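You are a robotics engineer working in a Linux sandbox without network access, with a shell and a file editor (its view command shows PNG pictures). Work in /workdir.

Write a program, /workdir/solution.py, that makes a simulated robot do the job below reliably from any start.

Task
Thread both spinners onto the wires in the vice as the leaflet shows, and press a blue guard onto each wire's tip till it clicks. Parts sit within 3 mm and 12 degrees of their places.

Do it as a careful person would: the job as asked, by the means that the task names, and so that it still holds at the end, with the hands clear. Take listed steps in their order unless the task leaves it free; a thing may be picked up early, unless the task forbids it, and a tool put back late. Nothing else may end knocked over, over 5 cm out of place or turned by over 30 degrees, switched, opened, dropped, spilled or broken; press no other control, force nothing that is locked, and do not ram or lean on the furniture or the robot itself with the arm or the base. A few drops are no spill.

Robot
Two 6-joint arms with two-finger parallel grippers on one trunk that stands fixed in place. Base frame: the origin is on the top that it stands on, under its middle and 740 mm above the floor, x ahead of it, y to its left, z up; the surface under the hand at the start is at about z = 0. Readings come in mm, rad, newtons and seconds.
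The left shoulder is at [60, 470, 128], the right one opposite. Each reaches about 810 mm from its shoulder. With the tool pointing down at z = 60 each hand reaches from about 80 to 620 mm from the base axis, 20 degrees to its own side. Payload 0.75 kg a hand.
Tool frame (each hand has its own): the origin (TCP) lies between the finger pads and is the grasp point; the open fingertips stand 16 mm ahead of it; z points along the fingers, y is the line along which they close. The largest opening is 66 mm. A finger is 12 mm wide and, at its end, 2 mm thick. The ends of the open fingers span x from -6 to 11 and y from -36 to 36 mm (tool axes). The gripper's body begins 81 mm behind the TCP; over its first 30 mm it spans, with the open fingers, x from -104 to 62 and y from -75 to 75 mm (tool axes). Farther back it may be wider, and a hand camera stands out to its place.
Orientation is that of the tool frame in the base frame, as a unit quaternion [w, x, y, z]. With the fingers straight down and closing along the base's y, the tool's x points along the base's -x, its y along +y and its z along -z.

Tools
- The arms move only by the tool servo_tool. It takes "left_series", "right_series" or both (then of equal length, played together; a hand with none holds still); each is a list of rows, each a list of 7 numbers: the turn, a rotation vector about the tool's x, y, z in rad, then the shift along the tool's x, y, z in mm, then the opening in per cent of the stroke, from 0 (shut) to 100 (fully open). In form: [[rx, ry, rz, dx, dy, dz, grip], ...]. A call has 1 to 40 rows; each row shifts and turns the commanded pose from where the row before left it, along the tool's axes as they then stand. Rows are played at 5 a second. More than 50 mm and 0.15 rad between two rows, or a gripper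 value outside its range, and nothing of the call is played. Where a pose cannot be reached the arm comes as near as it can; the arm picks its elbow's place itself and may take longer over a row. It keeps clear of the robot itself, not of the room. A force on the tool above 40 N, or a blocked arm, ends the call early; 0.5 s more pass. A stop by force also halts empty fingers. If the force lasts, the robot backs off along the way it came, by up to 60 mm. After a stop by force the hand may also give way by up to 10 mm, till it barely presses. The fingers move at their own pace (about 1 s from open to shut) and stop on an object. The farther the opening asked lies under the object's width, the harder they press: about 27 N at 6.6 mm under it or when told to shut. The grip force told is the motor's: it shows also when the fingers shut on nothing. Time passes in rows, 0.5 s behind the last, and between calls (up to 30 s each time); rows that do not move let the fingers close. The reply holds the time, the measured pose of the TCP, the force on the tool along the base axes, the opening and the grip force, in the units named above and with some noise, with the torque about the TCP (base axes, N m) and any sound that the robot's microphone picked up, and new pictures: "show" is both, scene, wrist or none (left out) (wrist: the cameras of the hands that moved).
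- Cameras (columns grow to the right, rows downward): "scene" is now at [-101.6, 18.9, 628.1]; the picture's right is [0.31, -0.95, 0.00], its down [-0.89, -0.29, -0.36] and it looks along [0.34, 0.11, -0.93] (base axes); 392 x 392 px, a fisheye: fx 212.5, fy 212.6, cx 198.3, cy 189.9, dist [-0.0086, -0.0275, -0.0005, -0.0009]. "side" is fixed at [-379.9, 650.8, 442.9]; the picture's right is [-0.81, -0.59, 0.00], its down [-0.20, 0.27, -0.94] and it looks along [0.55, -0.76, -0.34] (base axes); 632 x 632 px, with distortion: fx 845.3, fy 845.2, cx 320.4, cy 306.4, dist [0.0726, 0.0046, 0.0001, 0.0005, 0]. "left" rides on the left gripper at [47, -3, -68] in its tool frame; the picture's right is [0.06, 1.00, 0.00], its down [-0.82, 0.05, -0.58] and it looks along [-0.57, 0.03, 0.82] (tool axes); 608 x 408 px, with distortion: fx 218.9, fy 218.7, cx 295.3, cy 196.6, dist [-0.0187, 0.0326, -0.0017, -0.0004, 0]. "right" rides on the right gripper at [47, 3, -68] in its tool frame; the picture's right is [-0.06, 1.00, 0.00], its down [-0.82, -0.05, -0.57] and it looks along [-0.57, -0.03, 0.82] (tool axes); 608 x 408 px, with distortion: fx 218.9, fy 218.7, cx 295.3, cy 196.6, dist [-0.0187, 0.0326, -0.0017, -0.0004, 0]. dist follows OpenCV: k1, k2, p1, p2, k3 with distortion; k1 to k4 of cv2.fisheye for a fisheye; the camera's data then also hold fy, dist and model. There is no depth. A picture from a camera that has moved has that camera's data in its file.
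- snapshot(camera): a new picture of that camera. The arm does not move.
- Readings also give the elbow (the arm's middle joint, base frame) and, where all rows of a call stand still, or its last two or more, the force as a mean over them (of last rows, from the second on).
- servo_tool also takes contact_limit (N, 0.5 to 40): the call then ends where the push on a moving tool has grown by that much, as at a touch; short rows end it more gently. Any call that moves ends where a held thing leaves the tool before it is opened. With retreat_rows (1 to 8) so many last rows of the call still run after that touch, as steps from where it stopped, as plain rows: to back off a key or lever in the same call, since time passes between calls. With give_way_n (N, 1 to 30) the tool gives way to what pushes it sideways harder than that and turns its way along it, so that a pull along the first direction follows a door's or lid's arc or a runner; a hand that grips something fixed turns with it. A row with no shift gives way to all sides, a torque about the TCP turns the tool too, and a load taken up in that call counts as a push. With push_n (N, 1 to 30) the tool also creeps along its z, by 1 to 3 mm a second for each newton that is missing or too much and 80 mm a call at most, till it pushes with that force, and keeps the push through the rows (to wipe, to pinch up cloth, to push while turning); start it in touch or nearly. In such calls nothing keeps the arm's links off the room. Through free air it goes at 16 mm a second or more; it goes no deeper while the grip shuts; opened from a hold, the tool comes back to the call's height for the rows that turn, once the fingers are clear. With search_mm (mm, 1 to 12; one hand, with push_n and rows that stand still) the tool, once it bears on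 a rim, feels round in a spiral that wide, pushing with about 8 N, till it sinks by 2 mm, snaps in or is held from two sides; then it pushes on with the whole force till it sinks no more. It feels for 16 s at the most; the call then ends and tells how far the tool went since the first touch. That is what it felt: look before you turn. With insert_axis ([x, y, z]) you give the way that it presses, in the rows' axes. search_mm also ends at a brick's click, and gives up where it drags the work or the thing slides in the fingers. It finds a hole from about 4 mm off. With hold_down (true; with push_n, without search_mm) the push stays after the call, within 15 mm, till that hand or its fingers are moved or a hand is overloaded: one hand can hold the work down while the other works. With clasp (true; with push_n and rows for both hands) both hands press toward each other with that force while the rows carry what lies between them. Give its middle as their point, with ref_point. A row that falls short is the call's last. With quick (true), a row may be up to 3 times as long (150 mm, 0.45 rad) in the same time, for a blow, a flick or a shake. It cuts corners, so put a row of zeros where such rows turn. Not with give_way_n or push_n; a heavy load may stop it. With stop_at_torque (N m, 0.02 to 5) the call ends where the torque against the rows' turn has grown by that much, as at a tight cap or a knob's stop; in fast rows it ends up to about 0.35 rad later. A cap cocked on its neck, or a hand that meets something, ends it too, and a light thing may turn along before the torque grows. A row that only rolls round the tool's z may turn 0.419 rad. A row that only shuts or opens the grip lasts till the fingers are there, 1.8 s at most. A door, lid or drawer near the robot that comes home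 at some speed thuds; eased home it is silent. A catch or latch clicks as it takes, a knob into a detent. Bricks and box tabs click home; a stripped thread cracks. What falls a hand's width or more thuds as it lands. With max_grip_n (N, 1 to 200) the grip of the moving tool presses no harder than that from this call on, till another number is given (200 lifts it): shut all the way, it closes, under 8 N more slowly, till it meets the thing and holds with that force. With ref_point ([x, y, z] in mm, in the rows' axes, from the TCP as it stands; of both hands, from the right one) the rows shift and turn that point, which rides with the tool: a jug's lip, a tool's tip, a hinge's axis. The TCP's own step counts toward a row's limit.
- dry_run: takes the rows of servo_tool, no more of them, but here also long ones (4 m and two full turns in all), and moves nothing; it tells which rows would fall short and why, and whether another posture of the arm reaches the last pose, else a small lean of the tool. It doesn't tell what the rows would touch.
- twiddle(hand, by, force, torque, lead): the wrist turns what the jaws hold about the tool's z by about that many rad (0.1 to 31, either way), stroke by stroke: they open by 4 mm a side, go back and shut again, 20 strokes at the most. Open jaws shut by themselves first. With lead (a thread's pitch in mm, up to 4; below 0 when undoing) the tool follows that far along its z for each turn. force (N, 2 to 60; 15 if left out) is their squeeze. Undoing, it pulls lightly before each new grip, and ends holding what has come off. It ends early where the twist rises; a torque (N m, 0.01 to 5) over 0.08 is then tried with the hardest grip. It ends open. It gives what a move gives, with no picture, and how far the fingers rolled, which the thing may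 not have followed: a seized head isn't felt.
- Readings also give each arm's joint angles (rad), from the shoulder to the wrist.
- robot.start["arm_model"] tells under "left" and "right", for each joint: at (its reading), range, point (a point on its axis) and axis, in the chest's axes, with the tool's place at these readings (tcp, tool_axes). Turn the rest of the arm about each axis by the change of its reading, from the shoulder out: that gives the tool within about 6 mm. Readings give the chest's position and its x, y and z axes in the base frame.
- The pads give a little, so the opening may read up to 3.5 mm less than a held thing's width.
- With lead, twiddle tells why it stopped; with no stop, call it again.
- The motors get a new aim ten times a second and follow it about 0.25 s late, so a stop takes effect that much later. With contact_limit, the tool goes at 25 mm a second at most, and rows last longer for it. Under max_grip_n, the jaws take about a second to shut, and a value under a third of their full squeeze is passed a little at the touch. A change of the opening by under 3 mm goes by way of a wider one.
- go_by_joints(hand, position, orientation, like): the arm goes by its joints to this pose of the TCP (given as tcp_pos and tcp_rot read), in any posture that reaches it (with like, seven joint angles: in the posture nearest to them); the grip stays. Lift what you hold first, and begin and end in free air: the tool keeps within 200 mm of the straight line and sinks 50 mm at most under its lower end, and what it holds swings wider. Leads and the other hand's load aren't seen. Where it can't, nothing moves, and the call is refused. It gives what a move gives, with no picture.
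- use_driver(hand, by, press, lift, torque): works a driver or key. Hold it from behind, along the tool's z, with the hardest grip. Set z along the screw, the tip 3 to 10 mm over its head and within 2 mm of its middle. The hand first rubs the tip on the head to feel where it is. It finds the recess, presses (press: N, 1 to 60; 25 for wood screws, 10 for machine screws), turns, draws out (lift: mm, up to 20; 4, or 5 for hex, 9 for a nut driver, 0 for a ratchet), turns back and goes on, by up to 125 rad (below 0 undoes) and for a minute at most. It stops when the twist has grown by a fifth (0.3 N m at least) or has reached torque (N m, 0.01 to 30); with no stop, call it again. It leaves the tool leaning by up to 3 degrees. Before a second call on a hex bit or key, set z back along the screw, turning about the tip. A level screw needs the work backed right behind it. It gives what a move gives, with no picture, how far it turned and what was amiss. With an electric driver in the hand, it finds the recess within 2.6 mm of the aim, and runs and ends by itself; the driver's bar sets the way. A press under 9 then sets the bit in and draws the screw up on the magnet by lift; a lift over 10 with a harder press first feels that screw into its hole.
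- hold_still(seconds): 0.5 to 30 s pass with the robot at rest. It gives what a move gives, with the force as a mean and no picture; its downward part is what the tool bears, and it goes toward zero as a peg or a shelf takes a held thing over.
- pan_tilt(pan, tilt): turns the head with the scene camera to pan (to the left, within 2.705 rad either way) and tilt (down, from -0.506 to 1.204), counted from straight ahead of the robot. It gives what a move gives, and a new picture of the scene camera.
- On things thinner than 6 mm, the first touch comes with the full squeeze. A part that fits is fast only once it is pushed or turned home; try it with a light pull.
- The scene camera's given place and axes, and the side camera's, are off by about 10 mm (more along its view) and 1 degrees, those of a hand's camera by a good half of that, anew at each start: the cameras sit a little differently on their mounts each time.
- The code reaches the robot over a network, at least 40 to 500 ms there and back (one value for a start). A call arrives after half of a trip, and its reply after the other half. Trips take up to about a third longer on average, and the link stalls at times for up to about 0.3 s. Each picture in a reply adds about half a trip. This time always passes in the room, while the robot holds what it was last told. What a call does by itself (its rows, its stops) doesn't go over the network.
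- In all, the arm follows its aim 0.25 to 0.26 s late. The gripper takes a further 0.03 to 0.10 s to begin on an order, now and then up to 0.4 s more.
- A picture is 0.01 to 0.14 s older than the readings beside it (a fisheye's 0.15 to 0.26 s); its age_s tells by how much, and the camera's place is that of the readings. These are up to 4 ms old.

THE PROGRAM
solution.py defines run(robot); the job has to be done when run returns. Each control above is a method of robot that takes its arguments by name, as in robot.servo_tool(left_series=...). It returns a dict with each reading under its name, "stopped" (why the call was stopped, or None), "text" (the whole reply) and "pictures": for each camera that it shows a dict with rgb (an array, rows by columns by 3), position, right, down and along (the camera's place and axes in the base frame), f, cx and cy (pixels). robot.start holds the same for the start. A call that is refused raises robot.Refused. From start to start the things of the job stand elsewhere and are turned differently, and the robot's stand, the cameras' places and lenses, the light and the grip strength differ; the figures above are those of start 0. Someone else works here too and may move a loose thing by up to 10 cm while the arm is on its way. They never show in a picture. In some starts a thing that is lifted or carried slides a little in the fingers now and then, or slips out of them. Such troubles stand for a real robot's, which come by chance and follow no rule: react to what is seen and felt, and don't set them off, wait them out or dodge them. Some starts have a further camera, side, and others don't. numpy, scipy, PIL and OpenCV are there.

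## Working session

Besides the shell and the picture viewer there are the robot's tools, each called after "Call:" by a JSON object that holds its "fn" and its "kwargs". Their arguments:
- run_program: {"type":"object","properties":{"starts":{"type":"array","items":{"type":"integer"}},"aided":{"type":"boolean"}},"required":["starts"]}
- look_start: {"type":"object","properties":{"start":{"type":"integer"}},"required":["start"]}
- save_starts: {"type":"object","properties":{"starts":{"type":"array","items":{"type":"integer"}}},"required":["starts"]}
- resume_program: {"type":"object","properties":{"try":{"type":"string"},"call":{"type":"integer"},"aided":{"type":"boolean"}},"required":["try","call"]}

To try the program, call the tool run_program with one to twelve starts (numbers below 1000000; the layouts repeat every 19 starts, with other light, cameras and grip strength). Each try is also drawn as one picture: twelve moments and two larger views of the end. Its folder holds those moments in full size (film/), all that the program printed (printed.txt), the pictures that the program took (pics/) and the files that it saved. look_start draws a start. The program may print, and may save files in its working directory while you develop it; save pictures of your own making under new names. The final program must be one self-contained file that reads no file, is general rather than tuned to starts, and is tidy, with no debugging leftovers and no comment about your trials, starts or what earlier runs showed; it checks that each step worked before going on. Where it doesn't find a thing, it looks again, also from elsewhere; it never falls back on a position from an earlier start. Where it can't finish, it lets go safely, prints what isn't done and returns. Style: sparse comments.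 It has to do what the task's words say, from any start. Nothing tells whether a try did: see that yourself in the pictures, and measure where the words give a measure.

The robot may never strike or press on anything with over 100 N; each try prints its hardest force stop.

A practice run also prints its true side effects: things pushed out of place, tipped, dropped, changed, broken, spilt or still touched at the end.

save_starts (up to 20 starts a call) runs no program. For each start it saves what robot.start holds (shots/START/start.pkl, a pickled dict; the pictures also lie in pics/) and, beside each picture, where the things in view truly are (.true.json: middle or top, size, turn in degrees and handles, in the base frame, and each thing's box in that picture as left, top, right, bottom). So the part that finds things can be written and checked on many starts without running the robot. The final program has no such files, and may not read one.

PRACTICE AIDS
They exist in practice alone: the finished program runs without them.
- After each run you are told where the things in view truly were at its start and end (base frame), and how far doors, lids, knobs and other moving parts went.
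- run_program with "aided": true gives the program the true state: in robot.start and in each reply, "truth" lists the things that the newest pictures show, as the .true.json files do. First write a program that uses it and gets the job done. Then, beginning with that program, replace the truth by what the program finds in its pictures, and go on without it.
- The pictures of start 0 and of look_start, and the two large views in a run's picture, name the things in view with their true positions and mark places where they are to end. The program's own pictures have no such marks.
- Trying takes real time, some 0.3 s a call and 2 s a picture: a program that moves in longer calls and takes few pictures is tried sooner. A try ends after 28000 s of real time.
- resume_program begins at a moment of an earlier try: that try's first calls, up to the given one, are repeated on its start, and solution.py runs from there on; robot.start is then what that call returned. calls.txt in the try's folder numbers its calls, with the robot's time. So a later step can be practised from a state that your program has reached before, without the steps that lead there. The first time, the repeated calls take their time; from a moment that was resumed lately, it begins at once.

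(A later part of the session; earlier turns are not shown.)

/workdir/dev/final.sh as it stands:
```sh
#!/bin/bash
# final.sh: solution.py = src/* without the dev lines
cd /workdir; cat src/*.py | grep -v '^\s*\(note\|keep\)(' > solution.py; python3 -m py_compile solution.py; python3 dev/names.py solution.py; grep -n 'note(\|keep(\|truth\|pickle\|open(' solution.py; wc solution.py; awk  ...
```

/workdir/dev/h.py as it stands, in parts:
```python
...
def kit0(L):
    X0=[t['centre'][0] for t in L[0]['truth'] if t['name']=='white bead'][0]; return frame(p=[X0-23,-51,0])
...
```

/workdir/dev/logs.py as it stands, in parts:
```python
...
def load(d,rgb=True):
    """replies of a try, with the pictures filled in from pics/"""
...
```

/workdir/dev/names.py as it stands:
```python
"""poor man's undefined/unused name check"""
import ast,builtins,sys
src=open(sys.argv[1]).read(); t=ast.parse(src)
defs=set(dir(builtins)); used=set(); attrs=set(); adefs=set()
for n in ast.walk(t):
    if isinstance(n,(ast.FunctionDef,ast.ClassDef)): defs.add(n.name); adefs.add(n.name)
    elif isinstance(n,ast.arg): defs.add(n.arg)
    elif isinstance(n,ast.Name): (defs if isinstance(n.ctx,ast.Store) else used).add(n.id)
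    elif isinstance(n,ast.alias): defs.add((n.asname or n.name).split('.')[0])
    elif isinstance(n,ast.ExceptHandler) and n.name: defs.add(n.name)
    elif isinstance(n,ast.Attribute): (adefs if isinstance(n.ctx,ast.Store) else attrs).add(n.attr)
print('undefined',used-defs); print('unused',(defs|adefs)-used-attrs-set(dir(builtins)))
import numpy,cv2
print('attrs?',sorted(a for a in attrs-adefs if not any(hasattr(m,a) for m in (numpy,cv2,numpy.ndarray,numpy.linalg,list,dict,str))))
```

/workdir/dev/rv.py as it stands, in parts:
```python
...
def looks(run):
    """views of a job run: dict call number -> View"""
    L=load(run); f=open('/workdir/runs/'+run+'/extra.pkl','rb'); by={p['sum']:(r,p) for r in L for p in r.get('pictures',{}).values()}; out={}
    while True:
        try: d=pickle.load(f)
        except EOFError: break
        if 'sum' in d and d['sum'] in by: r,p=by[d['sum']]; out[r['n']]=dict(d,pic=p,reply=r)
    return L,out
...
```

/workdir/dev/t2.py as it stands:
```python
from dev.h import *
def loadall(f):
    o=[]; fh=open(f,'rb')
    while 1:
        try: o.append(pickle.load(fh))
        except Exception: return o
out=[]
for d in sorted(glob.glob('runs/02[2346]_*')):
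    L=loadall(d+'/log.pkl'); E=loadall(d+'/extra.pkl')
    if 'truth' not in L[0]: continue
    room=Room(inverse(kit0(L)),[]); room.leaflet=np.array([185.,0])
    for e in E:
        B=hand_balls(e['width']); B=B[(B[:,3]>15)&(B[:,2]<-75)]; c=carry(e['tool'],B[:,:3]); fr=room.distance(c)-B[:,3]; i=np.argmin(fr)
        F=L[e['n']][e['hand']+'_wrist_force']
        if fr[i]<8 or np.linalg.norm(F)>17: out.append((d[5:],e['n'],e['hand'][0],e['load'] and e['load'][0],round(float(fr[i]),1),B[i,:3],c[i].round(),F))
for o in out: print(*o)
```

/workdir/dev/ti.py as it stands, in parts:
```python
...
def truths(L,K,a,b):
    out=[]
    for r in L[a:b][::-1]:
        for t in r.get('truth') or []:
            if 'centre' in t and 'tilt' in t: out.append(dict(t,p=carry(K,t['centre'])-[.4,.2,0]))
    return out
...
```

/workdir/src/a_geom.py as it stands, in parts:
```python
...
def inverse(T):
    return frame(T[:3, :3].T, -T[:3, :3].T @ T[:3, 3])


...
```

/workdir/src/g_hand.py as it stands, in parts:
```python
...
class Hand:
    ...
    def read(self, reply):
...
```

Call:
{"fn": "run_program", "kwargs": {"starts": [202,211,212,213,215,217,221,222], "aided": true}}

```text
start 202: the program ran to its end; ended at 1095 s after 417 calls; force stops 0; side effects: none; picture: runs/026_start202/film.png
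truly, at the start (base frame, mm): red sleeve middle [134.0, -347.0, 18.0], turned 147.0 degrees; black bead middle [193.0, 149.0, 22.0], turned -90.0 degrees; brass spinner body middle [49.0, -237.0, 13.0], turned -74.0 degrees; yellow bead middle [245.0, 89.0, 22.0], turned -90.0 degrees; brass bell weight middle [260.0, -161.0, 16.0], turned -67.0 degrees; red bead middle [141.0, 149.0, 22.0], turned -90.0 degrees; silver twin blade middle [271.0, -235.0, 15.0], turned -132.0 degrees; red bead middle [245.0, 209.0, 22.0], turned -90.0 degrees; green sleeve middle [119.0, -178.0, 18.0], turned -126.0 degrees; white bead middle [193.0, 89.0, 22.0], turned -90.0 degrees; silver spinner body middle [292.0, 83.0, 6.0], turned -84.0 degrees; orange bead middle [245.0, 149.0, 22.0], turned -90.0 degrees; yellow bead middle [141.0, 89.0, 22.0], turned -90.0 degrees; brass twin blade middle [325.0, -36.0, 6.0], turned -85.0 degrees; black bead middle [193.0, 209.0, 22.0], turned -90.0 degrees; blue tip guard middle [316.0, -222.0, 8.0], turned -159.0 degrees
truly, at the end (base frame, mm): red sleeve middle [120.0, -1.0, 76.0], turned 27.0 degrees; black bead middle [119.0, -1.0, 90.0], turned 60.0 degrees; brass spinner body middle [121.0, -1.0, 108.0], turned 6.0 degrees; yellow bead middle [121.0, -1.0, 126.0], turned 105.0 degrees; brass bell weight middle [120.0, -1.0, 138.0], turned 22.0 degrees; red bead middle [120.0, -2.0, 172.0], turned 30.0 degrees; silver twin blade middle [120.0, -1.0, 161.0], turned -89.0 degrees; red bead middle [120.0, -1.0, 149.0], turned 0.0 degrees; green sleeve middle [121.0, -101.0, 76.0], turned 112.0 degrees; white bead middle [120.0, -102.0, 90.0], turned 148.0 degrees; silver spinner body middle [120.0, -101.0, 105.0], turned -179.0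 degrees; orange bead middle [120.0, -102.0, 120.0], turned 150.0 degrees; yellow bead middle [120.0, -101.0, 131.0], turned 9.0 degrees; brass twin blade middle [120.0, -101.0, 142.0], turned -89.0 degrees; black bead middle [120.0, -102.0, 153.0], turned 15.0 degrees; blue tip guard middle [120.0, -1.0, 192.0], turned -67.0 degrees
Both spinners are threaded and their guards have clicked home.

start 211: the program ran to its end; ended at 1200 s after 404 calls; force stops 0; side effects: none; picture: runs/026_start211/film.png
truly, at the start (base frame, mm): red sleeve middle [186.0, -241.0, 18.0], turned 31.0 degrees; black bead middle [243.0, 149.0, 22.0], turned -90.0 degrees; brass spinner body middle [282.0, -242.0, 22.0], turned -125.0 degrees; yellow bead middle [295.0, 89.0, 22.0], turned -90.0 degrees; brass bell weight middle [254.0, -160.0, 16.0], turned -32.0 degrees; red bead middle [191.0, 149.0, 22.0], turned -90.0 degrees; silver twin blade middle [183.0, -336.0, 15.0], turned 134.0 degrees; red bead middle [295.0, 209.0, 22.0], turned -90.0 degrees; green sleeve middle [332.0, -269.0, 9.0], turned -63.0 degrees; white bead middle [243.0, 89.0, 22.0], turned -90.0 degrees; silver spinner body middle [126.0, -308.0, 19.0], turned -50.0 degrees; orange bead middle [295.0, 149.0, 22.0], turned -90.0 degrees; yellow bead middle [191.0, 89.0, 22.0], turned -90.0 degrees; brass twin blade middle [315.0, -306.0, 15.0], turned -164.0 degrees; black bead middle [243.0, 209.0, 22.0], turned -90.0 degrees; blue tip guard middle [265.0, -111.0, 17.0], turned 51.0 degrees
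truly, at the end (base frame, mm): red sleeve middle [170.0, -1.0, 76.0], turned -39.0 degrees; black bead middle [170.0, -1.0, 90.0], turned 121.0 degrees; brass spinner body middle [170.0, -1.0, 108.0], turned 163.0 degrees; yellow bead middle [170.0, -101.0, 131.0], turned -2.0 degrees; brass bell weight middle [170.0, -1.0, 138.0], turned -157.0 degrees; red bead middle [170.0, -2.0, 172.0], turned 79.0 degrees; silver twin blade middle [171.0, -1.0, 161.0], turned -89.0 degrees; red bead middle [170.0, -2.0, 149.0], turned 30.0 degrees; green sleeve middle [170.0, -101.0, 76.0], turned 70.0 degrees; white bead middle [170.0, -101.0, 90.0], turned 171.0 degrees; silver spinner body middle [170.0, -102.0, 105.0], turned 36.0 degrees; orange bead middle [170.0, -102.0, 120.0], turned 150.0 degrees; yellow bead middle [170.0, -1.0, 126.0], turned 0.0 degrees; brass twin blade middle [170.0, -102.0, 142.0], turned -89.0 degrees; black bead middle [170.0, -102.0, 153.0], turned -139.0 degrees; blue tip guard middle [170.0, -1.0, 192.0], turned -159.0 degrees
Both spinners are threaded and their guards have clicked home.

start 212: the program ran to its end; ended at 1197 s after 430 calls; force stops 0; side effects: none; picture: runs/026_start212/film.png
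truly, at the start (base frame, mm): red sleeve middle [139.0, 59.0, 18.0], turned -51.0 degrees; black bead middle [243.0, 149.0, 22.0], turned -90.0 degrees; brass spinner body middle [162.0, 120.0, 22.0], turned -87.0 degrees; yellow bead middle [295.0, 89.0, 22.0], turned -90.0 degrees; brass bell weight middle [73.0, -68.0, 7.0], turned 166.0 degrees; red bead middle [191.0, 149.0, 22.0], turned -90.0 degrees; silver twin blade middle [143.0, -296.0, 15.0], turned 107.0 degrees; red bead middle [295.0, 209.0, 22.0], turned -90.0 degrees; green sleeve middle [225.0, -47.0, 18.0], turned -166.0 degrees; white bead middle [243.0, 89.0, 22.0], turned -90.0 degrees; silver spinner body middle [310.0, -94.0, 19.0], turned -75.0 degrees; orange bead middle [295.0, 149.0, 22.0], turned -90.0 degrees; yellow bead middle [191.0, 89.0, 22.0], turned -90.0 degrees; brass twin blade middle [377.0, -219.0, 6.0], turned -39.0 degrees; black bead middle [243.0, 209.0, 22.0], turned -90.0 degrees; blue tip guard middle [340.0, -49.0, 8.0], turned 159.0 degrees
truly, at the end (base frame, mm): red sleeve middle [170.0, -1.0, 76.0], turned 57.0 degrees; black bead middle [170.0, -1.0, 90.0], turned 104.0 degrees; brass spinner body middle [170.0, -2.0, 108.0], turned 123.0 degrees; yellow bead middle [170.0, -101.0, 131.0], turned -1.0 degrees; brass bell weight middle [171.0, -2.0, 138.0], turned -11.0 degrees; red bead middle [171.0, -1.0, 149.0], turned 105.0 degrees; silver twin blade middle [171.0, -1.0, 161.0], turned 91.0 degrees; red bead middle [171.0, -1.0, 172.0], turned 0.0 degrees; green sleeve middle [170.0, -100.0, 76.0], turned 27.0 degrees; white bead middle [170.0, -101.0, 90.0], turned -120.0 degrees; silver spinner body middle [170.0, -101.0, 105.0], turned 160.0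 degrees; orange bead middle [170.0, -102.0, 120.0], turned 60.0 degrees; yellow bead middle [171.0, -1.0, 126.0], turned 1.0 degrees; brass twin blade middle [171.0, -100.0, 142.0], turned -90.0 degrees; black bead middle [171.0, -101.0, 153.0], turned 105.0 degrees; blue tip guard middle [170.0, -101.0, 173.0], turned -110.0 degrees
Both spinners are threaded and their guards have clicked home.

start 213: the program ran to its end; ended at 1216 s after 492 calls; force stops 0; side effects: none; picture: runs/026_start213/film.png
truly, at the start (base frame, mm): red sleeve middle [343.0, -227.0, 9.0], turned 168.0 degrees; black bead middle [243.0, 149.0, 22.0], turned -90.0 degrees; brass spinner body middle [255.0, -339.0, 22.0], turned 124.0 degrees; yellow bead middle [295.0, 89.0, 22.0], turned -90.0 degrees; brass bell weight middle [135.0, -183.0, 16.0], turned -160.0 degrees; red bead middle [191.0, 149.0, 22.0], turned -90.0 degrees; silver twin blade middle [186.0, -351.0, 15.0], turned -97.0 degrees; red bead middle [295.0, 209.0, 22.0], turned -90.0 degrees; green sleeve middle [94.0, -99.0, 9.0], turned 122.0 degrees; white bead middle [243.0, 89.0, 22.0], turned -90.0 degrees; silver spinner body middle [323.0, 26.0, 19.0], turned -33.0 degrees; orange bead middle [295.0, 149.0, 22.0], turned -90.0 degrees; yellow bead middle [191.0, 89.0, 22.0], turned -90.0 degrees; brass twin blade middle [256.0, -235.0, 15.0], turned 129.0 degrees; black bead middle [243.0, 209.0, 22.0], turned -90.0 degrees; blue tip guard middle [351.0, -85.0, 8.0], turned 158.0 degrees
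truly, at the end (base frame, mm): red sleeve middle [170.0, -1.0, 76.0], turned -74.0 degrees; black bead middle [170.0, -1.0, 90.0], turned 60.0 degrees; brass spinner body middle [170.0, -1.0, 108.0], turned 64.0 degrees; yellow bead middle [170.0, -101.0, 131.0], turned -6.0 degrees; brass bell weight middle [170.0, -1.0, 138.0], turned -68.0 degrees; red bead middle [170.0, -2.0, 149.0], turned 45.0 degrees; silver twin blade middle [170.0, -1.0, 161.0], turned 91.0 degrees; red bead middle [170.0, -1.0, 172.0], turned 2.0 degrees; green sleeve middle [170.0, -100.0, 76.0], turned -162.0 degrees; white bead middle [169.0, -101.0, 90.0], turned 175.0 degrees; silver spinner body middle [169.0, -101.0, 105.0], turned 44.0 degrees; orange bead middle [170.0, -102.0, 120.0], turned 15.0 degrees; yellow bead middle [170.0, -1.0, 126.0], turned 43.0 degrees; brass twin blade middle [170.0, -101.0, 142.0], turned -90.0 degrees; black bead middle [170.0, -101.0, 153.0], turned -105.0 degrees; blue tip guard middle [170.0, -101.0, 173.0], turned -63.0 degrees
Both spinners are threaded and their guards have clicked home.

start 215: the program ran to its end; ended at 1210 s after 458 calls; force stops 0; side effects: none; picture: runs/026_start215/film.png
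truly, at the start (base frame, mm): red sleeve middle [323.0, -371.0, 5.0], turned 34.0 degrees; black bead middle [243.0, 149.0, 22.0], turned -90.0 degrees; brass spinner body middle [314.0, -23.0, 22.0], turned -11.0 degrees; yellow bead middle [295.0, 89.0, 22.0], turned -90.0 degrees; brass bell weight middle [340.0, -136.0, 7.0], turned -153.0 degrees; red bead middle [191.0, 149.0, 22.0], turned -90.0 degrees; silver twin blade middle [132.0, -303.0, 15.0], turned 34.0 degrees; red bead middle [295.0, 209.0, 22.0], turned -90.0 degrees; green sleeve middle [391.0, -219.0, 9.0], turned 127.0 degrees; white bead middle [243.0, 89.0, 22.0], turned -90.0 degrees; silver spinner body middle [136.0, -235.0, 19.0], turned 86.0 degrees; orange bead middle [295.0, 149.0, 22.0], turned -90.0 degrees; yellow bead middle [191.0, 89.0, 22.0], turned -90.0 degrees; brass twin blade middle [391.0, -111.0, 6.0], turned -67.0 degrees; black bead middle [243.0, 209.0, 22.0], turned -90.0 degrees; blue tip guard middle [147.0, -201.0, 17.0], turned 132.0 degrees
truly, at the end (base frame, mm): red sleeve middle [171.0, -1.0, 76.0], turned 132.0 degrees; black bead middle [170.0, -1.0, 90.0], turned 1.0 degrees; brass spinner body middle [170.0, -1.0, 108.0], turned -72.0 degrees; yellow bead middle [170.0, -100.0, 131.0], turned -6.0 degrees; brass bell weight middle [170.0, 0.0, 138.0], turned -53.0 degrees; red bead middle [170.0, 0.0, 149.0], turned 0.0 degrees; silver twin blade middle [170.0, 0.0, 161.0], turned -89.0 degrees; red bead middle [170.0, -1.0, 172.0], turned -1.0 degrees; green sleeve middle [170.0, -100.0, 76.0], turned -140.0 degrees; white bead middle [170.0, -101.0, 90.0], turned 145.0 degrees; silver spinner body middle [170.0, -100.0, 105.0], turned 172.0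 degrees; orange bead middle [170.0, -101.0, 120.0], turned -121.0 degrees; yellow bead middle [171.0, -1.0, 126.0], turned 20.0 degrees; brass twin blade middle [170.0, -100.0, 142.0], turned -88.0 degrees; black bead middle [169.0, -101.0, 153.0], turned 35.0 degrees; blue tip guard middle [170.0, -1.0, 192.0], turned -20.0 degrees
Both spinners are threaded and their guards have clicked home.

start 217: the program ran to its end; ended at 1293 s after 506 calls; force stops 0; side effects: none; picture: runs/026_start217/film.png
truly, at the start (base frame, mm): red sleeve middle [341.0, -45.0, 5.0], turned 83.0 degrees; black bead middle [243.0, 149.0, 22.0], turned -90.0 degrees; brass spinner body middle [341.0, -383.0, 6.0], turned -116.0 degrees; yellow bead middle [295.0, 89.0, 22.0], turned -90.0 degrees; brass bell weight middle [100.0, -42.0, 7.0], turned 83.0 degrees; red bead middle [191.0, 149.0, 22.0], turned -90.0 degrees; silver twin blade middle [349.0, 125.0, 6.0], turned 50.0 degrees; red bead middle [295.0, 209.0, 22.0], turned -90.0 degrees; green sleeve middle [261.0, -57.0, 18.0], turned 29.0 degrees; white bead middle [243.0, 89.0, 22.0], turned -90.0 degrees; silver spinner body middle [371.0, -31.0, 10.0], turned 45.0 degrees; orange bead middle [295.0, 149.0, 22.0], turned -90.0 degrees; yellow bead middle [191.0, 89.0, 22.0], turned -90.0 degrees; brass twin blade middle [316.0, -312.0, 15.0], turned -46.0 degrees; black bead middle [243.0, 209.0, 22.0], turned -90.0 degrees; blue tip guard middle [290.0, 37.0, 17.0], turned 73.0 degrees
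truly, at the end (base frame, mm): red sleeve middle [170.0, -2.0, 76.0], turned -145.0 degrees; black bead middle [169.0, -101.0, 153.0], turned -25.0 degrees; brass spinner body middle [170.0, -2.0, 108.0], turned 176.0 degrees; yellow bead middle [171.0, -100.0, 131.0], turned -7.0 degrees; brass bell weight middle [170.0, 0.0, 138.0], turned -98.0 degrees; red bead middle [170.0, 0.0, 149.0], turned 60.0 degrees; silver twin blade middle [170.0, 0.0, 161.0], turned -90.0 degrees; red bead middle [170.0, -1.0, 172.0], turned 105.0 degrees; green sleeve middle [169.0, -101.0, 76.0], turned -68.0 degrees; white bead middle [169.0, -101.0, 90.0], turned -5.0 degrees; silver spinner body middle [170.0, -102.0, 105.0], turned 135.0 degrees; orange bead middle [170.0, -100.0, 120.0], turned 117.0 degrees; yellow bead middle [170.0, -1.0, 126.0], turned 16.0 degrees; brass twin blade middle [170.0, -101.0, 142.0], turned -89.0 degrees; black bead middle [171.0, -1.0, 90.0], turned -165.0 degrees; blue tip guard middle [170.0, -101.0, 173.0], turned 164.0 degrees
Trying again: the orange bead missed the wire
Both spinners are threaded and their guards have clicked home.

start 221: the program ran to its end; ended at 1109 s after 421 calls; force stops 0; side effects: none; picture: runs/026_start221/film.png
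truly, at the start (base frame, mm): red sleeve middle [134.0, -347.0, 18.0], turned 147.0 degrees; black bead middle [193.0, 149.0, 22.0], turned -90.0 degrees; brass spinner body middle [49.0, -237.0, 13.0], turned -74.0 degrees; yellow bead middle [245.0, 89.0, 22.0], turned -90.0 degrees; brass bell weight middle [260.0, -161.0, 16.0], turned -67.0 degrees; red bead middle [141.0, 149.0, 22.0], turned -90.0 degrees; silver twin blade middle [271.0, -235.0, 15.0], turned -132.0 degrees; red bead middle [245.0, 209.0, 22.0], turned -90.0 degrees; white bead middle [193.0, 89.0, 22.0], turned -90.0 degrees; silver spinner body middle [292.0, 83.0, 6.0], turned -84.0 degrees; orange bead middle [245.0, 149.0, 22.0], turned -90.0 degrees; yellow bead middle [141.0, 89.0, 22.0], turned -90.0 degrees; brass twin blade middle [325.0, -36.0, 6.0], turned -85.0 degrees; black bead middle [193.0, 209.0, 22.0], turned -90.0 degrees; blue tip guard middle [316.0, -222.0, 8.0], turned -159.0 degrees; blue tip guard middle [214.0, -11.0, 17.0], turned 63.0 degrees
truly, at the end (base frame, mm): red sleeve middle [120.0, -1.0, 76.0], turned 20.0 degrees; black bead middle [120.0, -2.0, 90.0], turned 117.0 degrees; brass spinner body middle [121.0, -1.0, 108.0], turned 32.0 degrees; yellow bead middle [121.0, -101.0, 131.0], turned 6.0 degrees; brass bell weight middle [120.0, -1.0, 138.0], turned 22.0 degrees; red bead middle [120.0, -2.0, 149.0], turned 30.0 degrees; silver twin blade middle [120.0, -1.0, 161.0], turned -90.0 degrees; red bead middle [120.0, -2.0, 172.0], turned 0.0 degrees; green sleeve middle [120.0, -101.0, 76.0], turned -112.0 degrees; white bead middle [120.0, -100.0, 90.0], turned 150.0 degrees; silver spinner body middle [120.0, -100.0, 105.0], turned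 -173.0 degrees; orange bead middle [120.0, -102.0, 120.0], turned 149.0 degrees; yellow bead middle [120.0, -1.0, 126.0], turned 151.0 degrees; brass twin blade middle [120.0, -101.0, 142.0], turned -89.0 degrees; black bead middle [120.0, -102.0, 153.0], turned 60.0 degrees; blue tip guard middle [120.0, -1.0, 192.0], turned -38.0 degrees
Trying again: the brass blade is no longer where it was
Both spinners are threaded and their guards have clicked home.

start 222: the program ran to its end; ended at 1178 s after 475 calls; force stops 0; side effects: none; picture: runs/026_start222/film.png
truly, at the start (base frame, mm): red sleeve middle [220.0, -253.0, 18.0], turned 144.0 degrees; black bead middle [343.0, 149.0, 22.0], turned -90.0 degrees; brass spinner body middle [412.0, 26.0, 22.0], turned 66.0 degrees; yellow bead middle [395.0, 89.0, 22.0], turned -90.0 degrees; brass bell weight middle [364.0, -401.0, 8.0], turned 74.0 degrees; red bead middle [291.0, 149.0, 22.0], turned -90.0 degrees; silver twin blade middle [318.0, -281.0, 15.0], turned -157.0 degrees; red bead middle [395.0, 209.0, 22.0], turned -90.0 degrees; green sleeve middle [264.0, -227.0, 18.0], turned -79.0 degrees; white bead middle [343.0, 89.0, 22.0], turned -90.0 degrees; silver spinner body middle [412.0, -285.0, 19.0], turned 131.0 degrees; orange bead middle [395.0, 149.0, 22.0], turned -90.0 degrees; yellow bead middle [291.0, 89.0, 22.0], turned -90.0 degrees; brass twin blade middle [475.0, -231.0, 6.0], turned -106.0 degrees; black bead middle [343.0, 209.0, 22.0], turned -90.0 degrees; blue tip guard middle [367.0, 283.0, 6.0], turned 177.0 degrees
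truly, at the end (base frame, mm): red sleeve middle [270.0, -2.0, 76.0], turned 33.0 degrees; black bead middle [270.0, -102.0, 153.0], turned -30.0 degrees; brass spinner body middle [270.0, -2.0, 108.0], turned 21.0 degrees; yellow bead middle [271.0, -101.0, 131.0], turned 167.0 degrees; brass bell weight middle [269.0, -1.0, 138.0], turned 169.0 degrees; red bead middle [271.0, -1.0, 172.0], turned 0.0 degrees; silver twin blade middle [270.0, -1.0, 161.0], turned 91.0 degrees; red bead middle [270.0, -1.0, 149.0], turned 71.0 degrees; green sleeve middle [270.0, -102.0, 76.0], turned -82.0 degrees; white bead middle [270.0, -102.0, 90.0], turned 173.0 degrees; silver spinner body middle [270.0, -101.0, 105.0], turned -140.0 degrees; orange bead middle [271.0, -102.0, 120.0], turned -172.0 degrees; yellow bead middle [270.0, -1.0, 126.0], turned 0.0 degrees; brass twin blade middle [270.0, -101.0, 142.0], turned -90.0 degrees; black bead middle [270.0, -2.0, 90.0], turned 3.0 degrees; blue tip guard middle [270.0, -1.0, 192.0], turned -76.0 degrees
Both spinners are threaded and their guards have clicked home.
```

```bash
cd /workdir; dev/final.sh >/dev/null; grep -n "PICK silver body" -A32 runs/026_start202/notes.txt | cut -c1-150 | grep -v approach; sed -i 's/02\[2346\]_/026_/' dev/t2.py; python3 -m dev.t2 | cut -c1-150 | head -30; grep -B22 -A3 TROUBLE runs/026_start217/notes.txt | cut -c1-150
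```

```text
115:144 t396 PICK silver body left lean 72.00 cost 0.67 27.89 0.21 True
116-146 t407 recheck silver body 0.45 [-1.49 -0.39 -0.08 0. -0. -0.02] 185
117-148 t416  rest silver body [[0.47 76] [0.46 51] [0.45 84] [0.45 86]]
118-148 t416  rest silver body [[0.49 74] [0.48 76] [0.45 69] [0.45 58]]
119-148 t416 inspect silver body 0.49 [ 0.74 -1.53 -1.82 0.1 -0.25 0.04]
120:148 t416 PICK silver body left lean 64.00 cost 0.61 27.84 1.63 True
121-150 t430 recheck silver body 0.52 [ 0.85 1.69 0.05 -0. 0. 0.01] 177
125-154 t439 recheck silver body 0.39 [ 0.09 -0.16 0.13 -0. 0. 0.01] 109
126-155 t441 down [ 0.13 0.55 -13.72] [ 0.21 0.23 0.06 -0.01 -0. 0. ]
127-157 t443 shut 12.10 13.84 [ 1.19 0.75 -1.19 -0. -0.01 -0. ]
128-160 t454 held silver body 0.45 [-1.49 0.15 -1.01 -0. -0.03 -0.01] 72
129-160 t454  SLID 0.84 0.20 [-3.32 0.25 -0.53 0.03 -0.16 0.09]
133-164 t463 held silver body 0.85 [-0.05 -0.04 0.15 0. 0. 0.01] 72
134-164 t463 over tip [ 0.38 -0.51 4.66]
135-165 t466  force [-0.70 -0.30 2.20]
136-165 t466 held silver body 0.84 [-0.08 -0.04 0.23 0. -0. 0.01] 80
137-165 t466 entered [-0.43 -0.15 -6.75]
138-166 t471  force [0.20 -2.20 2.30]
139-166 t471 held silver body 0.79 [ 0.02 -0.11 0.14 -0. -0. -0.01] 70
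140-166 t471 low [-0.52 0.12 2.62] 109.00
141-171 t480 on wire silver body 0.75 [ 0.07 -0.22 -0.34] -0.33 True
142-171 t480 PICK yellow bead left lean 16.00 cost 0.01 26.80 0 True
143-173 t494 recheck yellow bead 0.85 [-0.71 -0.16 0.04 0. -0. -0. ] 147
147-177 t503 recheck yellow bead 0.70 [ 0.03 0.17 0.15 -0. -0. -0. ] 183
148-178 t505 down [ -0.29 -0.61 -11.62] [ 0.52 0.81 -0.04 -0.01 0. 0. ]
149-180 t507 shut 11.70 12.80 [ 0.55 0.07 -0.16 -0.01 0. 0. ]
150-183 t518 held yellow bead 0.73 [-0.05 0.03 -0.05 -0.01 0.01 -0. ] 368
026_start202 53 r red sleeve 7.3 [ 52.   0. -80.] [-54.  58. 216.] [0.6, 0.0, 1.9]
026_start202 285 r None 5.0 [  0. -62. -90.] [216.  39. 118.] [-0.3, 1.2, 2.2]
026_start211 56 r red sleeve 8.0 [  0.   0. -92.] [-70.  30. 204.] [-0.3, 1.0, 2.4]
026_start212 240 l brass bell 7.6 [ -85.    0. -113.] [-129.  102.   40.] [0.2, 4.8, 3.4]
026_start213 111 l black bead 7.6 [ 52.   0. -80.] [-70.  45. 207.] [-0.6, -1.2, 2.5]
026_start215 299 r None 4.2 [ -85.    0. -113.] [212. -26. 133.] [1.1, 2.5, 2.0]
026_start215 304 r None 0.9 [  0. -62. -90.] [221. -19. 120.] [-0.5, -0.3, 1.6]
026_start217 87 r None 2.9 [ 52.   0. -80.] [204.  -5.  81.] [-4.6, -4.3, 0.7]
026_start217 198 r None -2.0 [ 52.   0. -80.] [244.  -7. 150.] [-4.9, -5.0, -1.0]
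026_start222 106 l black bead 7.3 [ 52.   0. -80.] [-63.  35. 208.] [0.9, -0.9, 1.6]
249 t694 held orange bead 0.78 [-0.38 -0. -0.01 0. -0.01 0. ] 182
250 t697 approach [-0.4 -0.98 -5.11] [ -0.85 -15.33 10.88 5.65 -9.35 -4.95]
251 t699 approach [-0.35 0.64 -0.41] [ 0.61 -0.35 0.26 -1.34 -3.91 3.51]
252 t702 approach [-0.53 0. -0.69] [ 2.63 2.5 -5.95 -5.02 5.27 0.38]
253 t702 held orange bead 0.41 [-0.81 0.06 0.3 -0. 0. -0. ] 178
253 t702  SLID 0.51 0.04 [-0.74 0.22 0.34 -0.39 -0.05 -0.07]
253 t702 over tip [-1.74 1.41 5.02]
254 t705 approach [-0.3 0.51 -4.88] [ 0.16 -7.82 0.03 -0.49 -5.7 -1.66]
255 t708 approach [ 0.01 -0.85 -0.68] [ 0.6 -2.81 2.27 -0.35 1.58 0.22]
256 t710 approach [-0.12 -0.82 -0.4 ] [-0.75 -3.86 4.45 4.25 -1.49 2.4 ]
257 t712 approach [ 0.3 -0.76 -0.1 ] [ 0.11 -3.43 5.46 -0.85 -1.62 3.25]
258 t715 approach [ 0.25 -1.31 -0.31] [ 0.49 -3.33 3.87 -0.36 2.65 -4.76]
259 t717 approach [0.33 0.93 1.09] [-3.31 1.33 0.76 6.62 -5.39 -1.56]
260 t720 approach [-0.01 0.48 0.48] [-0.56 1.31 -0.55 0.84 -1.71 -1.45]
261 t720 held orange bead 0.58 [-0.18 0.05 0.47 0. -0.04 0.01] 166
261 t720 over tip [0.18 0.82 5.52]
262 t723  force [1.40 -5.00 10.20]
262 t723 held orange bead 0.57 [-0.19 0.02 0.54 0. -0.04 0.01] 161
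262 t723 entered [ 0.05 -0.83 -0.67]
263 t725  force [0.60 -2.10 10.50]
263 t725 held orange bead 0.59 [-0.18 0.03 0.48 0. -0.05 0.01] 160
263 t725 entered [-0.29 -0.64 -0.73]
263 t725 TROUBLE the orange bead missed the wire
266 t730 held orange bead 0.59 [-0.13 0.09 0.32 -0. -0.05 0.01] 209
266 t730  SLID 0.66 0.02 [-0.29 0.03 0.48 -0.53 0.16 -0.33]
266 t730 SET DOWN orange bead [58. 20. 15.38] 0.54
```

```bash
cd /workdir && cat dev/ti.py dev/rv.py | head -70; ls dev; python3 - <<'E'
import pickle
H=pickle.load(open('/workdir/data/heldb.pkl','rb')); print(len(H)); print({k:(v if k not in('T','tool','q') else '') for k,v in H[0].items()})
E
```

```text
"""replay survey + inspections of job runs against the truth"""
from dev.rv import *
import re,dev.h
from dev.tf import tname
def err(p,T,tr):
    c=[t for t in tr if tname(t)==p.name]
    if not c: return 0,0,0
    t=min(c,key=lambda t:np.linalg.norm(t['p']-T[:3,3])); e=np.linalg.norm(t['p']-T[:3,3]); tilt=np.degrees(np.arccos(np.clip(T[2,2],-1,1)))
    if p.kind=='guard' and e>25: return 0,0,0
    dt=abs(tilt-t['tilt']) if p.shape.polar else min(abs(tilt-t['tilt']),abs(180-tilt-t['tilt']))
    dy=abs((np.degrees(heading_of(T))-t['yaw']+90)%180-90) if p.shape.wings else 0
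    return e,dt,dy
def truths(L,K,a,b):
    out=[]
    for r in L[a:b][::-1]:
        for t in r.get('truth') or []:
            if 'centre' in t and 'tilt' in t: out.append(dict(t,p=carry(K,t['centre'])-[.4,.2,0]))
    return out
def one(run):
    L,D=looks(run); K=inverse(kit0(L)); notes=open('runs/%s/notes.txt'%run).read(); t0=time.time()
    end=int(re.search(r'^(\d+) t\d+ found',notes,re.M).group(1)); cal=[int(x) for x in re.findall(r'^(\d+) t\d+ calibrated',notes,re.M)]
    ns=[n for n in sorted(D) if n<=end]; ns=[n for n in ns if n>max(cal)] if cal else ns[6:]
    V=[mk(D[n]) for n in ns]; parts=[Part(n) for step in LEAFLET for n in step]; room=Room(K,parts)
    lf=find_leaflet(V); room.leaflet=lf if lf is not None else room.leaflet; find_parts(V,room,parts); tr=truths(L,K,0,end+1); out='%s %.0fs: '%(run[-7:],time.time()-t0)
    for p in parts:
        if p.T is None: out+='MISSING '+p.name+'; '; continue
        e=err(p,p.T,tr)
        if e[0]>2 or e[1]>8 or e[2]>5: out+='%s e%.1f d%d y%d; '%(p.name,*e)
    out+='\n      '; low=1
    for n,name in re.findall(r'^(\d+) t\d+ inspect (\w+ \w+)',notes,re.M):
        n=int(n); first=max([n-4]+[int(x) for x in re.findall(r'^(\d+) t\d+ PICK '+name,notes,re.M) if int(x)<n]); ms=[m for m in sorted(D) if first<m<=n]
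        tr=truths(L,K,first,n+1); vs=[mk(D[m]) for m in ms]; c=vs[0].T@np.array([0,0,140,1.])
        p=min((p for p in parts if p.name==name and p.T is not None),key=lambda p:np.linalg.norm(p.T[:3,3]-c[:3]),default=None)
        if p is None or err(p,p.T,tr)[0]>12 or np.linalg.norm(p.T[:3,3]-c[:3])>70: continue
        T,share=p.examine(vs); e=err(p,T,tr); low=min(low,share)
        if e[0]>1.8 or e[1]>6 or e[2]>4 or share<.45: out+='[%d %s %dv s%.2f e%.1f d%d y%d] '%(n,name,len(vs),share,*e)
    return out+'%.0fs'%(time.time()-t0)
RUNS=['013_start%d'%s for s in (1,2,3,5)]+['018_start%d'%s for s in (38,41,42,44,46,47,51,52)]
if __name__=='__main__':
    from multiprocessing import Pool
    cv2.setNumThreads(1)
    for o in Pool(2).imap(one,sys.argv[1:] or RUNS): print(o)
from dev.h import *
def looks(run):
    """views of a job run: dict call number -> View"""
    L=load(run); f=open('/workdir/runs/'+run+'/extra.pkl','rb'); by={p['sum']:(r,p) for r in L for p in r.get('pictures',{}).values()}; out={}
    while True:
        try: d=pickle.load(f)
        except EOFError: break
        if 'sum' in d and d['sum'] in by: r,p=by[d['sum']]; out[r['n']]=dict(d,pic=p,reply=r)
    return L,out
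def mk(d):
    v=View(pic(d['pic']),d['T']); v.tool=d['tool']; v.matched=0
    for side in (-1,1):
        for P in finger(side,d['width']): v.paint(v.hidden,carry(v.tool,P),2)
    return v
def draw(v,part,T,im,M=None,col=(255,0,255)):
    for piece in part.shape.pieces:
        P=outline(v,carry(T,piece),1.0)[0]
        for x,y in (M(v.project(P)) if M else v.project(P)):
            if 0<=x<im.shape[1]-1 and 0<=y<im.shape[0]-1: im[int(round(y)),int(round(x))]=col
if __name__=='__main__':
    L,D=looks(sys.argv[1]); ns=[int(a) for a in sys.argv[4:]]
    mont([pic(D[n]['pic'])['rgb'] for n in ns],int(sys.argv[2]),float(sys.argv[3]),labels=ns)
arm0.py
base.py
bc.py
bc2.py
be.py
be2.py
be3.py
be4.py
be5.py
be6.py
be7.py
be8.py
build.sh
cal1.py
cal2.py
cal3.py
cal4.py
cam.py
cl.py
cmd.py
collect.py
crops.py
crops2.py
dry.py
dry2.py
ds.py
e1.py
e2.py
e3.py
e4.py
ebase.py
ed.py
fake.py
final.sh
fing.py
fr.py
h.py
held.py
hv.py
lb.py
leaf.py
lm.py
logs.py
mkbeads.py
mkclaims.py
mkheldb.py
mksv.py
mont.py
names.py
pv.py
relook.py
replay.py
ring.py
rv.py
shape.py
spy.py
st.py
surv.py
sv.py
t1.py
t2.py
t51.py
tf.py
th.py
th2.py
th3.py
th3r.py
ti.py
tmp.py
tnv.py
tp.py
trr.py
tsd.py
tse.py
tst.py
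unused.py
why.py
x1.py
x2.py
x3.py
x4.py
787
{'pic': {'position': array([159.1, -22. , 315.5]), 'right': array([-7.357e-01,  6.773e-01,  2.000e-04]), 'down': array([0.635 , 0.6895, 0.3483]), 'along': array([ 0.2358,  0.2564, -0.9374]), 'f': 218.9, 'cx': 295.3, 'cy': 196.6, 'fy': 218.7, 'dist': array([-0.0187,  0.0326, -0.0017, -0.0004,  0.    ]), 'model': 'radial', 'age_s': 0.027, 'rgb': None, 'sum': 64628006, 'file': '/workdir/runs/019_start58/pics/121_left.png'}, 'T': '', 'tool': '', 'width': 11.8, 'matched': np.float64(336.920749454149), 'load': ('black bead', array([[-0.67971466,  0.67971466,  0.27563736,  4.2679571 ],
       [ 0.70710678,  0.70710678,  0.        , -0.        ],
       [-0.19490504,  0.19490504, -0.9612617 , 11.56263942],
       [ 0.        ,  0.        ,  0.        ,  1.        ]])), 'run': '019_start58', 'n': 94, 'truth': {'name': 'black bead', 'centre': [172.0, -3.0, 228.0], 'size': [13.0, 13.0, 10.0], 'yaw': 1.0, 'tilt': 0, 'foot_top_z': [223.0, 233.0], 'p': array([-48.4,  47.8, 228. ])}}
```

```bash
cd /workdir && cat > dev/t3.py <<'E'
from dev.ti import *
for run in sorted(os.path.basename(d) for d in glob.glob('runs/02[2346]_*')):
    L,D=looks(run); K=inverse(kit0(L)); lines=open('runs/%s/notes.txt'%run).read().split('\n'); idx=0; prev=0; kn=0; loose=0
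    for a,b in zip(lines,lines[1:]):
        if ' PICK ' in a: idx=0; prev=0; kn=0
        if 'TROUBLE' in a: kn=1
        if ' held ' in a and 'bead' in a:
            n=int(a.split()[0]); name=' '.join(a.split()[3:5]); s=float(a.split()[5]); idx+=1
            if 'SLID' in b:
                x=[float(v) for v in re.findall(r'-?\d+\.?\d*',b.split('SLID')[1])]; ang=np.linalg.norm(x[5:8])
                nx=[m for m in sorted(D) if m>n and D[m]['load']][:1]
                if ang>.15 and nx and n in D:
                    est=D[n]['tool']@D[nx[0]]['load'][1]; old=D[n]['tool']@D[n]['load'][1]; tl=lambda T:np.degrees(np.arccos(abs(T[2,2]).clip(0,1)))
                    c=[t for t in truths(L,K,n,n+1) if t['name']==name and np.linalg.norm(t['p']-est[:3,3])<6]
                    print(run[:3],run[9:],n,name,'view',idx,'knocked' if kn else '','prev %.2f share %.2f -> %.2f ang %.2f'%(prev,s,x[0],ang),'old %d est %d true'%(tl(old),tl(est)),[min(t['tilt'],180-t['tilt']) for t in c])
                s=x[0]
            prev=s
E
python3 -m dev.t3
```

```text
022 114 130 black bead view 4  prev 0.77 share 0.62 -> 0.66 ang 0.44 old 2 est 1 true [1]
022 114 152 white bead view 4  prev 0.63 share 0.52 -> 0.55 ang 0.44 old 1 est 3 true [3]
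022 115 110 black bead view 1  prev 0.00 share 0.53 -> 0.57 ang 0.81 old 0 est 45 true [4]
022 115 121 black bead view 5 knocked prev 0.58 share 0.59 -> 0.61 ang 0.22 old 45 est 47 true [6]
022 123 191 yellow bead view 1  prev 0.00 share 0.40 -> 0.59 ang 0.45 old 0 est 25 true [25]
022 123 204 yellow bead view 5  prev 0.51 share 0.29 -> 0.39 ang 0.16 old 24 est 28 true [12]
022 125 387 black bead view 4  prev 0.56 share 0.50 -> 0.57 ang 0.40 old 1 est 21 true [2]
022 129 117 black bead view 2  prev 0.73 share 0.64 -> 0.67 ang 0.47 old 0 est 27 true [1]
022 129 121 black bead view 3  prev 0.67 share 0.61 -> 0.74 ang 0.47 old 26 est 1 true [1]
023 138 86 black bead view 1  prev 0.00 share 0.54 -> 0.63 ang 0.46 old 0 est 24 true [20]
023 138 92 black bead view 5  prev 0.69 share 0.57 -> 0.62 ang 0.21 old 25 est 4 true [13]
023 138 348 black bead view 2  prev 0.59 share 0.56 -> 0.66 ang 0.48 old 0 est 28 true [3]
023 138 353 black bead view 3  prev 0.66 share 0.60 -> 0.63 ang 0.44 old 27 est 4 true [1]
023 138 379 red bead view 4  prev 0.70 share 0.61 -> 0.65 ang 0.45 old 0 est 8 true [1]
023 139 280 yellow bead view 4  prev 0.44 share 0.39 -> 0.43 ang 0.52 old 0 est 10 true [2]
023 143 91 black bead view 4  prev 0.51 share 0.41 -> 0.48 ang 0.31 old 0 est 2 true [2]
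023 149 268 red bead view 2  prev 0.69 share 0.62 -> 0.64 ang 0.47 old 0 est 24 true [2]
023 149 271 red bead view 3  prev 0.64 share 0.57 -> 0.60 ang 0.25 old 24 est 36 true [4]
023 149 273 red bead view 5  prev 0.59 share 0.54 -> 0.57 ang 0.56 old 36 est 5 true [4]
023 149 335 black bead view 1  prev 0.00 share 0.46 -> 0.49 ang 0.18 old 1 est 10 true [1]
023 149 341 black bead view 2  prev 0.49 share 0.40 -> 0.44 ang 0.21 old 9 est 20 true [26]
023 149 348 black bead view 4  prev 0.47 share 0.51 -> 0.55 ang 0.25 old 22 est 36 true [26]
023 149 349 black bead view 5  prev 0.55 share 0.53 -> 0.69 ang 0.20 old 36 est 47 true [12]
023 149 350 black bead view 6  prev 0.69 share 0.58 -> 0.66 ang 0.17 old 47 est 9 true [12]
023 150 267 red bead view 4  prev 0.60 share 0.51 -> 0.56 ang 0.40 old 1 est 8 true [1]
023 150 357 black bead view 10 knocked prev 0.78 share 0.62 -> 0.66 ang 0.26 old 1 est 13 true [5]
024 152 116 white bead view 1  prev 0.00 share 0.63 -> 0.74 ang 0.26 old 0 est 14 true [18]
024 152 281 red bead view 1  prev 0.00 share 0.37 -> 0.50 ang 0.48 old 0 est 27 true [27]
024 152 291 red bead view 5  prev 0.57 share 0.48 -> 0.52 ang 0.37 old 29 est 89 true []
024 153 353 red bead view 4  prev 0.73 share 0.63 -> 0.68 ang 0.39 old 3 est 0 true [1]
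024 155 265 yellow bead view 2  prev 0.75 share 0.58 -> 0.65 ang 0.20 old 0 est 9 true [13]
024 157 350 red bead view 4  prev 0.66 share 0.58 -> 0.64 ang 0.43 old 3 est 8 true [2]
024 164 193 yellow bead view 1  prev 0.00 share 0.52 -> 0.61 ang 0.54 old 0 est 24 true [22]
024 164 208 yellow bead view 5  prev 0.54 share 0.40 -> 0.45 ang 0.16 old 20 est 19 true [11]
024 169 301 red bead view 4  prev 0.65 share 0.49 -> 0.55 ang 0.48 old 0 est 7 true [1]
026 215 196 yellow bead view 4  prev 0.71 share 0.42 -> 0.52 ang 0.24 old 0 est 8 true [12]
026 217 231 yellow bead view 1  prev 0.00 share 0.51 -> 0.55 ang 0.25 old 0 est 12 true [9]
026 217 253 orange bead view 2  prev 0.78 share 0.41 -> 0.51 ang 0.40 old 0 est 21 true [19]
026 217 266 orange bead view 6 knocked prev 0.59 share 0.59 -> 0.66 ang 0.64 old 22 est 58 true [18]
026 217 422 black bead view 1  prev 0.00 share 0.50 -> 0.61 ang 0.24 old 0 est 14 true [14]
026 222 300 red bead view 1  prev 0.00 share 0.65 -> 0.77 ang 0.16 old 0 est 8 true [9]
```

```bash
cd /workdir && python3 - <<'E'
import glob,re,numpy as np
seqs=[]; picks=[]
for f in sorted(glob.glob('runs/02[2346]_*/notes.txt')):
    cur=[]
    for l in open(f):
        if ' approach ' in l: cur.append([float(v) for v in re.findall(r'-?\d+\.?\d*',l.split('approach')[1])][:3])
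        elif 'over tip' in l: seqs.append((first,np.array(cur),f[5:17],l.split()[0],name)); cur=[]; first=0
        elif ' recheck ' in l:
            if cur: picks.append(np.array(cur))
            cur=[]
        elif ' PICK ' in l: first=1; name=' '.join(l.split()[3:5]); cur=[]
        elif 'TROUBLE' in l or 'SET DOWN' in l: first=1; cur=[]
P=[0,1,5,25,50,75,95,99,100]; np.set_printoptions(precision=1,suppress=True)
for k in range(4): 
    z=[s[1][k,2] for s in seqs if s[0] and len(s[1])>k]; print('first align, round',k,len(z),np.percentile(z,P))
z=[s[1][:,2].min() for s in seqs if not s[0]]; print('later aligns min',len(z),np.percentile(z,P))
z=[s[0,2] for s in picks]; print('picks round0',len(z),np.percentile(z,P))
print([(s[2:],s[1][:,2].min()) for s in seqs if s[1][:,2].min()<-4.5])
E
```

```text
first align, round 0 594 [-7.  -6.1 -5.4 -4.1 -3.3 -2.6 -1.7 -1.  -0.7]
first align, round 1 590 [-3.3 -2.5 -1.7 -0.8 -0.4  0.1  0.8  1.5  3.3]
first align, round 2 340 [-2.  -1.7 -1.3 -0.6 -0.2  0.3  1.1  1.8  4. ]
first align, round 3 188 [-3.2 -2.  -1.2 -0.6 -0.2  0.3  1.   1.3  1.9]
later aligns min 75 [-5.2 -5.1 -4.7 -2.5 -0.7 -0.3  0.4  1.   1.1]
picks round0 660 [-8.6 -6.1 -4.7 -3.2 -2.6 -1.9 -1.  -0.1  2.1]
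[(('022_start115', '168', 'white bead'), np.float64(-5.31)), (('022_start115', '447', 'black bead'), np.float64(-5.42)), (('022_start117', '267', 'orange bead'), np.float64(-5.06)), (('022_start118', '82', 'red sleeve'), np.float64(-4.92)), (('022_start118', '132', 'black bead'), np.float64(-4.72)), (('022_start118', '287', 'orange bead'), np.float64(-5.15)), (('022_start118', '440', 'black bead'), np.float64(-4.57)), (('022_start121', '201', 'brass body'), np.float64(-4.62)), (('022_start121', '283', 'orange bead'), np.float64(-4.62)), (('022_start121', '513', 'black bead'), np.float64(-5.07)), (('022_start123', '100', 'black bead'), np.float64(-5.56)), (('022_start123', '143', 'brass body'), np.float64(-4.7)), (('022_start123', '199', 'yellow bead'), np.float64(-4.97)), (('022_start123', '223', 'orange bead'), np.float64(-6.05)), (('022_start123', '387', 'black bead'), np.float64(-6.76)), (('022_start123', '411', 'red bead'), np.float64(-4.78)), (('022_start125', '212', 'yellow bead'), np.float64(-4.69)), (('022_start125', '236', 'orange bead'), np.float64(-4.89)), (('022_start125', '299', 'red bead'), np.float64(-4.56)), (('022_start125', '326', 'brass blade'), np.float64(-4.59)), (('022_start125', '385', 'black bead'), np.float64(-4.53)), (('022_start129', '73', 'red sleeve'), np.float64(-6.45)), (('022_start129', '219', 'brass body'), np.float64(-6.16)), (('022_start129', '461', 'black bead'), np.float64(-5.85)), (('023_start133', '360', 'black bead'), np.float64(-4.86)), (('023_start135', '209', 'orange bead'), np.float64(-5.39)), (('023_start135', '345', 'black bead'), np.float64(-5.49)), (('023_start138', '348', 'black bead'), np.float64(-5.0)), (('023_start138', '353', 'black bead'), np.float64(-4.65)), (('023_start138', '356', 'black bead'), np.float64(-5.16)),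 (('023_start138', '397', 'blue guard'), np.float64(-5.96)), (('023_start139', '203', 'yellow bead'), np.float64(-4.55)), (('023_start139', '233', 'orange bead'), np.float64(-5.64)), (('023_start139', '374', 'black bead'), np.float64(-5.1)), (('023_start141', '204', 'orange bead'), np.float64(-4.98)), (('023_start141', '336', 'black bead'), np.float64(-6.3)), (('023_start143', '89', 'black bead'), np.float64(-4.54)), (('023_start143', '200', 'orange bead'), np.float64(-5.49)), (('023_start143', '353', 'black bead'), np.float64(-4.82)), (('023_start147', '81', 'green sleeve'), np.float64(-4.57)), (('023_start147', '130', 'white bead'), np.float64(-5.4)), (('023_start147', '190', 'brass body'), np.float64(-5.79)), (('023_start147', '222', 'silver body'), np.float64(-5.73)), (('023_start147', '268', 'orange bead'), np.float64(-4.73)), (('023_start147', '297', 'brass bell'), np.float64(-4.62)), (('023_start149', '109', 'white bead'), np.float64(-5.56)), (('023_start149', '207', 'orange bead'), np.float64(-5.42)), (('023_start149', '341', 'black bead'), np.float64(-5.32)), (('023_start149', '389', 'blue guard'), np.float64(-5.11)), (('023_start150', '200', 'orange bead'), np.float64(-5.36)), (('023_start150', '265', 'red bead'), np.float64(-4.84)), (('023_start150', '340', 'black bead'), np.float64(-5.22)), (('023_start150', '344', 'black bead'), np.float64(-4.64)), (('023_start150', '375', 'red bead'), np.float64(-4.67)), (('024_start152', '218', 'orange bead'), np.float64(-4.66)), (('024_start152', '488', 'blue guard'), np.float64(-4.63)), (('024_start153', '198', 'orange bead'), np.float64(-5.58)), (('024_start153', '332', 'black bead'), np.float64(-5.36)), (('024_start155', '217', 'orange bead'), np.float64(-4.94)), (('024_start155', '352', 'silver blade'), np.float64(-5.1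)), (('024_start157', '327', 'black bead'), np.float64(-5.97)), (('024_start159', '349', 'black bead'), np.float64(-5.19)), (('024_start159', '394', 'blue guard'), np.float64(-6.13)), (('024_start161', '53', 'red sleeve'), np.float64(-6.95)), (('024_start161', '95', 'black bead'), np.float64(-4.83)), (('024_start161', '223', 'orange bead'), np.float64(-4.97)), (('024_start161', '295', 'red bead'), np.float64(-5.05)), (('024_start161', '371', 'black bead'), np.float64(-5.94)), (('024_start162', '223', 'orange bead'), np.float64(-6.06)), (('024_start162', '339', 'silver blade'), np.float64(-5.79)), (('024_start164', '53', 'red sleeve'), np.float64(-5.53)), (('024_start164', '170', 'silver body'), np.float64(-5.97)), (('024_start164', '225', 'orange bead'), np.float64(-6.0)), (('024_start164', '292', 'red bead'), np.float64(-4.59)), (('024_start164', '368', 'silver blade'), np.float64(-4.71)), (('024_start164', '394', 'black bead'), np.float64(-5.44)), (('024_start166', '202', 'orange bead'), np.float64(-5.32)), (('024_start166', '227', 'brass bell'), np.float64(-5.01)), (('024_start166', '293', 'brass blade'), np.float64(-4.54)), (('024_start166', '335', 'black bead'), np.float64(-5.16)), (('024_start169', '93', 'green sleeve'), np.float64(-5.05)), (('024_start169', '226', 'orange bead'), np.float64(-4.78)), (('024_start169', '328', 'brass blade'), np.float64(-5.42)), (('024_start169', '351', 'silver blade'), np.float64(-6.31)), (('024_start169', '371', 'black bead'), np.float64(-5.6)), (('026_start202', '164', 'silver body'), np.float64(-4.95)), (('026_start202', '205', 'orange bead'), np.float64(-5.42)), (('026_start202', '339', 'black bead'), np.float64(-5.14)), (('026_start211', '200', 'orange bead'), np.float64(-5.24)), (('026_start211', '306', 'silver blade'), np.float64(-5.03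)), (('026_start211', '368', 'blue guard'), np.float64(-4.75)), (('026_start212', '211', 'orange bead'), np.float64(-5.83)), (('026_start212', '353', 'black bead'), np.float64(-5.12)), (('026_start213', '109', 'black bead'), np.float64(-4.63)), (('026_start213', '218', 'yellow bead'), np.float64(-4.93)), (('026_start213', '244', 'orange bead'), np.float64(-4.66)), (('026_start213', '271', 'brass bell'), np.float64(-5.72)), (('026_start213', '397', 'black bead'), np.float64(-4.6)), (('026_start213', '451', 'blue guard'), np.float64(-4.8)), (('026_start215', '59', 'red sleeve'), np.float64(-5.31)), (('026_start215', '218', 'orange bead'), np.float64(-4.63)), (('026_start215', '238', 'brass bell'), np.float64(-5.18)), (('026_start215', '382', 'black bead'), np.float64(-4.74)), (('026_start217', '96', 'red sleeve'), np.float64(-4.96)), (('026_start217', '253', 'orange bead'), np.float64(-5.11)), (('026_start217', '261', 'orange bead'), np.float64(-4.88)), (('026_start221', '166', 'silver body'), np.float64(-5.32)), (('026_start221', '209', 'orange bead'), np.float64(-5.24)), (('026_start221', '345', 'black bead'), np.float64(-5.41)), (('026_start222', '156', 'brass body'), np.float64(-5.73)), (('026_start222', '380', 'black bead'), np.float64(-5.11))]
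```

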